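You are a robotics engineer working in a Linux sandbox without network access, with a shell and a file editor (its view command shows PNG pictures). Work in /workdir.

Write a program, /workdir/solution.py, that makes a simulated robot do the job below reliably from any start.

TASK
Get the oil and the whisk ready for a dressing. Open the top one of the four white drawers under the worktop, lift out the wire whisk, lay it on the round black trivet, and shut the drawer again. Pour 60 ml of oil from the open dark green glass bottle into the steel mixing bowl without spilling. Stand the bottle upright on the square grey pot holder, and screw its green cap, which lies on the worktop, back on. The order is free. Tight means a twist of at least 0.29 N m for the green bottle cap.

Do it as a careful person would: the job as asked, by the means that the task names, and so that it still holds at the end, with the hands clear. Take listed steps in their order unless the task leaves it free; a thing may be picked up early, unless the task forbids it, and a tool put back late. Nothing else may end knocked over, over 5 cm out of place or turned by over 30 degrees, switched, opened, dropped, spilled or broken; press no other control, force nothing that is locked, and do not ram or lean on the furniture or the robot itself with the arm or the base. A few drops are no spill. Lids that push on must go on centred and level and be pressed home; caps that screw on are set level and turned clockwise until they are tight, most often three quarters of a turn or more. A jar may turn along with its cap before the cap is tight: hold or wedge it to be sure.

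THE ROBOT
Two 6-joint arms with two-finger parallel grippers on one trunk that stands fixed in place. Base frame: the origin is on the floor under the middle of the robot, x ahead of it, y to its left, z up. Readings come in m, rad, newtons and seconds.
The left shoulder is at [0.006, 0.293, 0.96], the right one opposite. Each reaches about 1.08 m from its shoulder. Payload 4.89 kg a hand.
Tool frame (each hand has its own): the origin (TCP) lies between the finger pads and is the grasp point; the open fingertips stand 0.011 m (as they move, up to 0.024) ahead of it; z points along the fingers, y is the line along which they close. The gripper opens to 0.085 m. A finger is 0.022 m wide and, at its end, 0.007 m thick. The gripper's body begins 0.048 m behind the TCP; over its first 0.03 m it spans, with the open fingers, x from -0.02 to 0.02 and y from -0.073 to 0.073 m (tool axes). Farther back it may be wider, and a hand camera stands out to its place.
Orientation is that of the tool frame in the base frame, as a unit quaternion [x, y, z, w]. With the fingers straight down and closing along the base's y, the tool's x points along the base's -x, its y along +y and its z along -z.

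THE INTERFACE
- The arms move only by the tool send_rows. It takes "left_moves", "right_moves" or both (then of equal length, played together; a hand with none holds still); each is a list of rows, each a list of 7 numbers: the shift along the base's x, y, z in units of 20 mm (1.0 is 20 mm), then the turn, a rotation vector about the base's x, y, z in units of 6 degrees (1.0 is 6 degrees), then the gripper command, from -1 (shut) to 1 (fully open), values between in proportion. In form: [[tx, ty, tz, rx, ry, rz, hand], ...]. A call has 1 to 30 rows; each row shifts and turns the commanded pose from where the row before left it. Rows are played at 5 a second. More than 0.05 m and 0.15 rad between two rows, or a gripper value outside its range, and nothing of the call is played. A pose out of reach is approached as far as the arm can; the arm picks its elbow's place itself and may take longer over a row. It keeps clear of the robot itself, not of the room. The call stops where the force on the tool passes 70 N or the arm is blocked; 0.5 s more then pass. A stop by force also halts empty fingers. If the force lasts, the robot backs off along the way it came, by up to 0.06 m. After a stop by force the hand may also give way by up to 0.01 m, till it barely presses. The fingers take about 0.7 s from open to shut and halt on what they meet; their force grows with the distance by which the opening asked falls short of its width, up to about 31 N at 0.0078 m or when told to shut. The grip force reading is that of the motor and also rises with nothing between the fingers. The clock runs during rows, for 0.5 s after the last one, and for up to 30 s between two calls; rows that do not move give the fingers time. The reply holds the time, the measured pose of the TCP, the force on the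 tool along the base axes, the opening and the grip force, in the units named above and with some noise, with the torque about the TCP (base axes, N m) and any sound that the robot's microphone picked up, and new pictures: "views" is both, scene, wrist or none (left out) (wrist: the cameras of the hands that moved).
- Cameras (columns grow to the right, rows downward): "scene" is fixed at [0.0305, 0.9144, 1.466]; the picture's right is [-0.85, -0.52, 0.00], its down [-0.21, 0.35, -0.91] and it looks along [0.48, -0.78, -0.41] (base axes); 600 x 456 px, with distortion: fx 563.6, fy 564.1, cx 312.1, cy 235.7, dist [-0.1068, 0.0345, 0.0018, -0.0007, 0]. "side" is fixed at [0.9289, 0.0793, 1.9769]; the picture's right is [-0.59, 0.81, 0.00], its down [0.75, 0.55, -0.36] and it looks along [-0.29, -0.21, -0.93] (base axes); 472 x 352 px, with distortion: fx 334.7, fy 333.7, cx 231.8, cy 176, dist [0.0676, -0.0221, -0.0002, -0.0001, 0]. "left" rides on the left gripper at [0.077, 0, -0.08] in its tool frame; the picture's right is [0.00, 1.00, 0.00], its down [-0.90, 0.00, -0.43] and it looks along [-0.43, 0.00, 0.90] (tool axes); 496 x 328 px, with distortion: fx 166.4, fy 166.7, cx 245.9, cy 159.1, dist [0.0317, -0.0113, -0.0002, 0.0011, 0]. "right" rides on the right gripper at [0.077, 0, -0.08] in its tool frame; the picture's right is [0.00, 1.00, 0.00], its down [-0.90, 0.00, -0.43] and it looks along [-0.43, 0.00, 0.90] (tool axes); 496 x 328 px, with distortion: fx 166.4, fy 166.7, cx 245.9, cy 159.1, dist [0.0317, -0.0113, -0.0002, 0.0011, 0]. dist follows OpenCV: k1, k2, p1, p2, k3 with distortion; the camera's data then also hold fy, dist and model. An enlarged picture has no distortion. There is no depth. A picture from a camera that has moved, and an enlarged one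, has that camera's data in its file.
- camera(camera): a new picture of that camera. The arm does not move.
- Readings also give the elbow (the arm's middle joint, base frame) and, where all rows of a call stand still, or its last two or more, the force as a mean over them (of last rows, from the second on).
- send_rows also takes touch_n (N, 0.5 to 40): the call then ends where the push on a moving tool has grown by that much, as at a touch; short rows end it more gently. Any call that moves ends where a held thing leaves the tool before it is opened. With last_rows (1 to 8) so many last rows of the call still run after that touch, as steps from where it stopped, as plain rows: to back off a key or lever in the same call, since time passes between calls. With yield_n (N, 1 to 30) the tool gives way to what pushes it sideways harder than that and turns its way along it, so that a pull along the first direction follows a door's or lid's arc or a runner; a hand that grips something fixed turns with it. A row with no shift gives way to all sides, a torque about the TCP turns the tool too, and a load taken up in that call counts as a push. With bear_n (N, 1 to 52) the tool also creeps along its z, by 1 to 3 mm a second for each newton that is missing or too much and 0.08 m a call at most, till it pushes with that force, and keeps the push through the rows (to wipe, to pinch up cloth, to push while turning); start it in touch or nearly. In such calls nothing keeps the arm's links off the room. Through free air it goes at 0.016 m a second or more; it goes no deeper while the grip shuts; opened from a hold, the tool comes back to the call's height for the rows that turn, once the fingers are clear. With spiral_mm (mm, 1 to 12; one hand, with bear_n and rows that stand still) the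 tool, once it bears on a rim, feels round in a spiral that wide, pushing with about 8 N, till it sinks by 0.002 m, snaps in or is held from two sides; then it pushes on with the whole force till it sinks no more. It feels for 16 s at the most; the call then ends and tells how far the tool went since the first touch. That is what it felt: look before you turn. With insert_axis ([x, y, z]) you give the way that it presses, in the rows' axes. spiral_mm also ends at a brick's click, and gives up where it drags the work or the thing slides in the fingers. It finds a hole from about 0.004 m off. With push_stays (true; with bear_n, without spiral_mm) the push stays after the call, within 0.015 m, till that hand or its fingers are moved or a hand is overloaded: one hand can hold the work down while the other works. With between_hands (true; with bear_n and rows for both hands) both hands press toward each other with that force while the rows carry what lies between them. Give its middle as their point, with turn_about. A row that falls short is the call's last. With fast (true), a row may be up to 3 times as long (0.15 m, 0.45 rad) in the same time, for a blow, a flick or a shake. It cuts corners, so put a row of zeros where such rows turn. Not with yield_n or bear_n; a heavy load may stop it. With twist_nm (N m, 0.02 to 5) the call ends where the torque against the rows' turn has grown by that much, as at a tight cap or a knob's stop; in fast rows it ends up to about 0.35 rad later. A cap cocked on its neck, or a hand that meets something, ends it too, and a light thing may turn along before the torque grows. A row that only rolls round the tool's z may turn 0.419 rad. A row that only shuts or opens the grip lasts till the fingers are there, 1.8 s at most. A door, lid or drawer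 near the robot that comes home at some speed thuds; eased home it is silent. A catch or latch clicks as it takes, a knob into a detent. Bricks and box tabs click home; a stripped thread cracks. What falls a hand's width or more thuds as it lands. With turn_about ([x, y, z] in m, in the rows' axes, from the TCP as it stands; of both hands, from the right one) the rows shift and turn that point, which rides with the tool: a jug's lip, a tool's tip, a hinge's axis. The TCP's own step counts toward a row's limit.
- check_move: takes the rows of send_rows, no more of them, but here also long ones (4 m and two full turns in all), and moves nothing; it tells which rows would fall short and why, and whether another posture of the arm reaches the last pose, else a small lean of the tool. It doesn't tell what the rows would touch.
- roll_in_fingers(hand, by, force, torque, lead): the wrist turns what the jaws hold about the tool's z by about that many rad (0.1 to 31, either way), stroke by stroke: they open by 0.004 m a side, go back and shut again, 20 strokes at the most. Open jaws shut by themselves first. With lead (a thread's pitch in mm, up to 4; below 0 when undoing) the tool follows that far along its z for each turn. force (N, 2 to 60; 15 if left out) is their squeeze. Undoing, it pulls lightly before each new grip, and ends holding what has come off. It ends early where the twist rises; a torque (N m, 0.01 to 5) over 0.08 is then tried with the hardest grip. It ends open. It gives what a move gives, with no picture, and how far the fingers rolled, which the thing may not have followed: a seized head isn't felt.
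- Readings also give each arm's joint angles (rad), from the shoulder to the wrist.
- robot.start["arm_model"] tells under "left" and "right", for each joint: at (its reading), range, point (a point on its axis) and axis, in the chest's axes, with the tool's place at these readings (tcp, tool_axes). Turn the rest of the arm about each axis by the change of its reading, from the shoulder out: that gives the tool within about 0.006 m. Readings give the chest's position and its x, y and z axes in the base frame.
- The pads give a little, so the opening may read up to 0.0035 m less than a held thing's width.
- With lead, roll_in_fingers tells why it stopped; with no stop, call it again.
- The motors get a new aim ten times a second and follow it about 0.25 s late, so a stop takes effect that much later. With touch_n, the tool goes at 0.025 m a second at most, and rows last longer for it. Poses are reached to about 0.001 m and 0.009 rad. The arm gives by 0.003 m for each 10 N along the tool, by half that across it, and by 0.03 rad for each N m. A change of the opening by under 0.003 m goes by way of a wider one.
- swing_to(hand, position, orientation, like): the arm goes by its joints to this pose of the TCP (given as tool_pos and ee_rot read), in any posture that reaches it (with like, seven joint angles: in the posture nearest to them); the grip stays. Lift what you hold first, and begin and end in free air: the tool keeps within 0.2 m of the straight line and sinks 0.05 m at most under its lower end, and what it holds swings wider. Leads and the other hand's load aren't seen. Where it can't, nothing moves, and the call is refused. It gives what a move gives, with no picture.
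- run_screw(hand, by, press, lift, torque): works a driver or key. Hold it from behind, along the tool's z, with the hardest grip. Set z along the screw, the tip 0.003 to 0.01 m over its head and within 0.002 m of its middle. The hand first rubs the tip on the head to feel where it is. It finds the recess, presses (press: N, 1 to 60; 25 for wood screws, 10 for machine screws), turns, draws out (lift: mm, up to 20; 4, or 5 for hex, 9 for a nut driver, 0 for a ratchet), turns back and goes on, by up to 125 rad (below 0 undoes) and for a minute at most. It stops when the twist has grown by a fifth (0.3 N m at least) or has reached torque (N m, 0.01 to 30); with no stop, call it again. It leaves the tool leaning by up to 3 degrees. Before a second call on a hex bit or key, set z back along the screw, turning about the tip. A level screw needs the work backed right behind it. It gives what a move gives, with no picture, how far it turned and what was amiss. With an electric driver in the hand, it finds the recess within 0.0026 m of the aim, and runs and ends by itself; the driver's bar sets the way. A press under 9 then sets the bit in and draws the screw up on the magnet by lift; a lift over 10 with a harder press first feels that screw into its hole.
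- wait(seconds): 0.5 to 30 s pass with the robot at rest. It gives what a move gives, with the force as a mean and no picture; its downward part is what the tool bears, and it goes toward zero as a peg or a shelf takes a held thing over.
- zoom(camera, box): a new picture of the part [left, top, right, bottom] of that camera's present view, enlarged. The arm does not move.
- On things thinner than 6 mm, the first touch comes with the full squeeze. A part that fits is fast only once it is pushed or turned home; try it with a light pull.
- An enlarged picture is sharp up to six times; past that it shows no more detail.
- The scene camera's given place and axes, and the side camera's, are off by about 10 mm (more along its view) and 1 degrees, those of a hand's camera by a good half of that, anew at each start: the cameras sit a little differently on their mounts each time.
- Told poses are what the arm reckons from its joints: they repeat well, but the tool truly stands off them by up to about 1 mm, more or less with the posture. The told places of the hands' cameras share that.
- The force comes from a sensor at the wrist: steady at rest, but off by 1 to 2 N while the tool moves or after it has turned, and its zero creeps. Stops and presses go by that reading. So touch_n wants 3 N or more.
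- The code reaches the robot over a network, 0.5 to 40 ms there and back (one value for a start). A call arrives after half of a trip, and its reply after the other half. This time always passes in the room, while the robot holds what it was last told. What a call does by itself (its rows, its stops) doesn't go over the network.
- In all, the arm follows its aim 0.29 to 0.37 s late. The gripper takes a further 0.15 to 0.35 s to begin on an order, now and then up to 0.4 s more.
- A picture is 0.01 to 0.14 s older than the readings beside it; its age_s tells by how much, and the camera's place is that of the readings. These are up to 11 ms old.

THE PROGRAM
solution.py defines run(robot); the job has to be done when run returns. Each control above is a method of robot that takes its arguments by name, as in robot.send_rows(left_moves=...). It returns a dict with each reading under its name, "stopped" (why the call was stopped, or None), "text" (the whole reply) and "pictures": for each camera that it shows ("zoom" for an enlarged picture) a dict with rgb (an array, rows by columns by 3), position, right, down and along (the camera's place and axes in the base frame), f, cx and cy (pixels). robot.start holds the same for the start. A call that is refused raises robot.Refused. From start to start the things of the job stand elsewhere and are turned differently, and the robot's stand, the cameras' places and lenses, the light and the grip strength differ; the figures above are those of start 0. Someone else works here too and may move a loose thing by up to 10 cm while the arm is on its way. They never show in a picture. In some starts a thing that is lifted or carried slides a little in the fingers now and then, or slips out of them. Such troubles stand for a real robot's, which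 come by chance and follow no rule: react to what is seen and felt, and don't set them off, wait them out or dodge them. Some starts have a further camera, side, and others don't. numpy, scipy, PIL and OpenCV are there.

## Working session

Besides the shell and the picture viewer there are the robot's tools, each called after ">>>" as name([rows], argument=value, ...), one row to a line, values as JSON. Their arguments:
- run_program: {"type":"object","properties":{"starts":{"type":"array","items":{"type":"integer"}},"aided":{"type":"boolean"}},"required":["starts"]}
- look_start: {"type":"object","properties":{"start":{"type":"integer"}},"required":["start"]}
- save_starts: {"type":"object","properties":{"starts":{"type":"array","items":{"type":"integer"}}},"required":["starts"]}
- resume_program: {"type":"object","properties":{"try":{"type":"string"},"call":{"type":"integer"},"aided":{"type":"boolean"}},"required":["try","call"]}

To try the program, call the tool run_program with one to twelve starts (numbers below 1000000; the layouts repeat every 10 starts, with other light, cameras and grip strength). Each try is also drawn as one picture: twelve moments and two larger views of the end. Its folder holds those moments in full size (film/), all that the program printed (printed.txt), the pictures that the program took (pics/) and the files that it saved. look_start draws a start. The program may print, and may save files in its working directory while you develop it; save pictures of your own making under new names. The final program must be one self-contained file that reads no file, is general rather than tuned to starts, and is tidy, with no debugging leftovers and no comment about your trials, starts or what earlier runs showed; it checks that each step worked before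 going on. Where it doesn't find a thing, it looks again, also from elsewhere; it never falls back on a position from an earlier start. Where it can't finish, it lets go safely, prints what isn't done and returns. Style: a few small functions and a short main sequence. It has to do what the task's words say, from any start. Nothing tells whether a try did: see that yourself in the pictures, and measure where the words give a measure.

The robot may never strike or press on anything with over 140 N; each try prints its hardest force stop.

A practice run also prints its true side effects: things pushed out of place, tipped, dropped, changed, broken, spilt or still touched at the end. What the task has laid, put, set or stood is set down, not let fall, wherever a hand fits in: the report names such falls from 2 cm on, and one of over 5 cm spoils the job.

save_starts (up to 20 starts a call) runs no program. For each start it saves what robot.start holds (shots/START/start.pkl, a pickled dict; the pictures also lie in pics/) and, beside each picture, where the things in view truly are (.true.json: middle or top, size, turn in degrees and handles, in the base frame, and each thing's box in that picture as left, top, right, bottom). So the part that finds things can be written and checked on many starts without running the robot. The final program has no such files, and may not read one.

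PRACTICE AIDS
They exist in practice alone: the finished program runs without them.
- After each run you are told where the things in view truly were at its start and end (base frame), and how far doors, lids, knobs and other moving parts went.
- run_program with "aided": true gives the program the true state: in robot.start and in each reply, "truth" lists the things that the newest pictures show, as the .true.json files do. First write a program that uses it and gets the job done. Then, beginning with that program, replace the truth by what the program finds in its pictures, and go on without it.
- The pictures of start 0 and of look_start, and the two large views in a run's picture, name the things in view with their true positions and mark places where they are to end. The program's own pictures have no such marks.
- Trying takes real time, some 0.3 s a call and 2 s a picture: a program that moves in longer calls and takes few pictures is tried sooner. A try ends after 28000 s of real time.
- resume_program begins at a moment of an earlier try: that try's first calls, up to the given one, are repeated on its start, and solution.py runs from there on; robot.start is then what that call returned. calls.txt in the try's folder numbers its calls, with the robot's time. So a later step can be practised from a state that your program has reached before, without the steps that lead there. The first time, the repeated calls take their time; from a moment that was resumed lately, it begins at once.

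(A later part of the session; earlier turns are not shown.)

View /tmp/e.png

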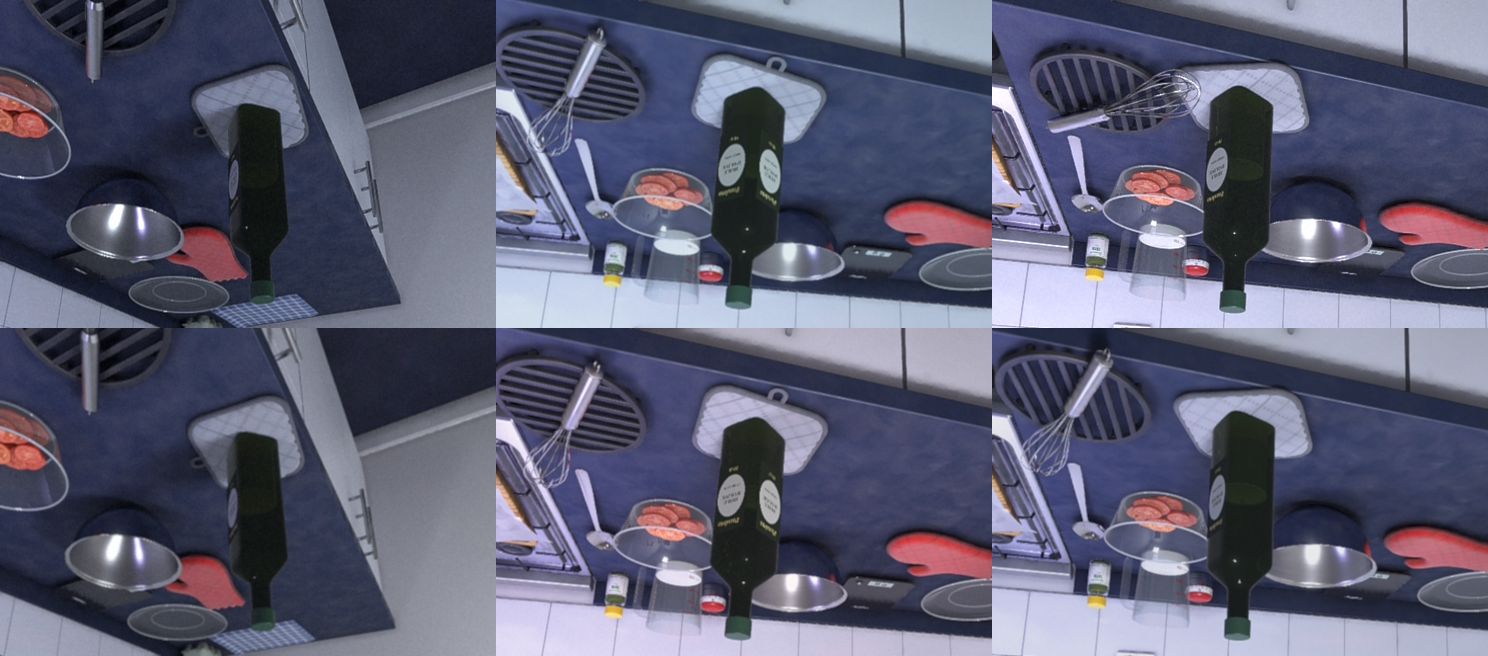

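View /workdir/runs/043_start207/film.png

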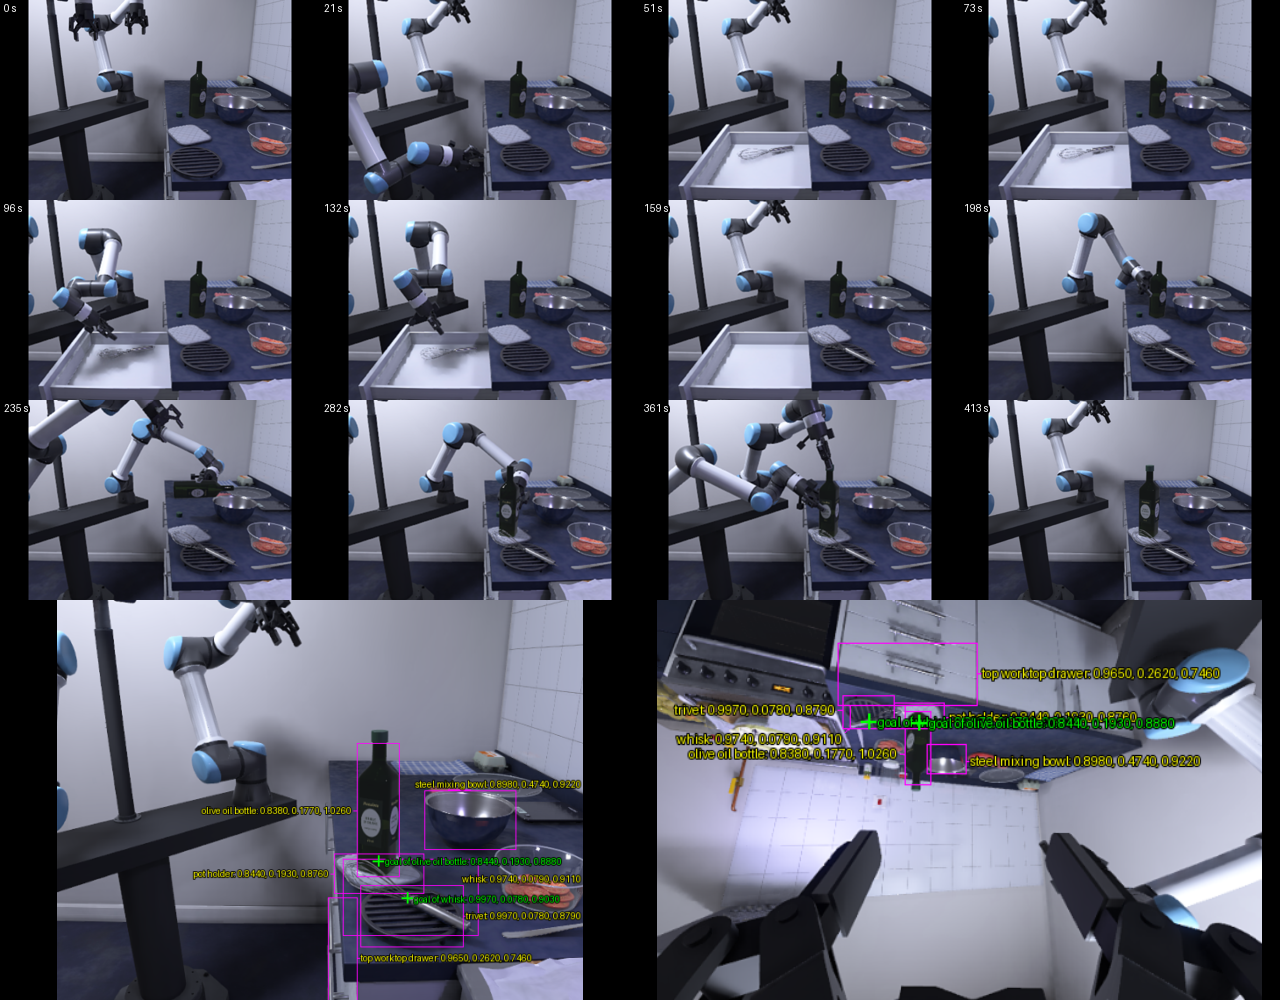

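```bash
cd /workdir; cmp solution.py runs/043_start209/solution.py && echo same-as-tried; python3 -m py_compile solution.py && echo compiles; grep -nE "^(import|from) " solution.py; echo ---; grep -nEi "open\(|\.save|imwrite|pickle|truth|trial|debug|todo|earlier run|start [0-9]|[^.]log\(" solution.py; echo ---; grep -n "print(" solution.py; head -20 solution.py; awk 'length>120' solution.py | wc -l
```

```text
same-as-tried
compiles
10:from contextlib import suppress
11:from functools import partial
12:from itertools import chain, islice, product
13:from operator import itemgetter
15:import cv2
16:import numpy as np
17:from numpy.linalg import inv, norm
18:from scipy import ndimage
19:from scipy.spatial.distance import cdist
20:from scipy.spatial.transform import Rotation
---
---
1671:                print(f"{action.__name__}: {trouble}")
1681:            print(f"{step.__name__}: {trouble}")
1695:    print(f"Not done: {missing}." if missing else "Done.", f"The bowl shows about {cell.poured:.0f} ml of oil.")
"""Get the oil and the whisk ready for a dressing.

The hand cameras find the cupboards and the things by fitting their shapes to the pictures. Grips and ways are chosen
with a model of the arms and of the room. Each step looks again just before it acts, checks its result by sight or by
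feel, and is tried anew after trouble. The main sequence is run(), at the end.

Lengths are in metres. Single capitals are 4 x 4 poses in the base frame: T and G of a tool, F of the cupboards' front,
B of the bottle, C of the cap, W of the whisk. A grip or hold is the tool's pose in the frame of the thing it holds.
"""
from contextlib import suppress
from functools import partial
from itertools import chain, islice, product
from operator import itemgetter

import cv2
import numpy as np
from numpy.linalg import inv, norm
from scipy import ndimage
from scipy.spatial.distance import cdist
from scipy.spatial.transform import Rotation
0
```

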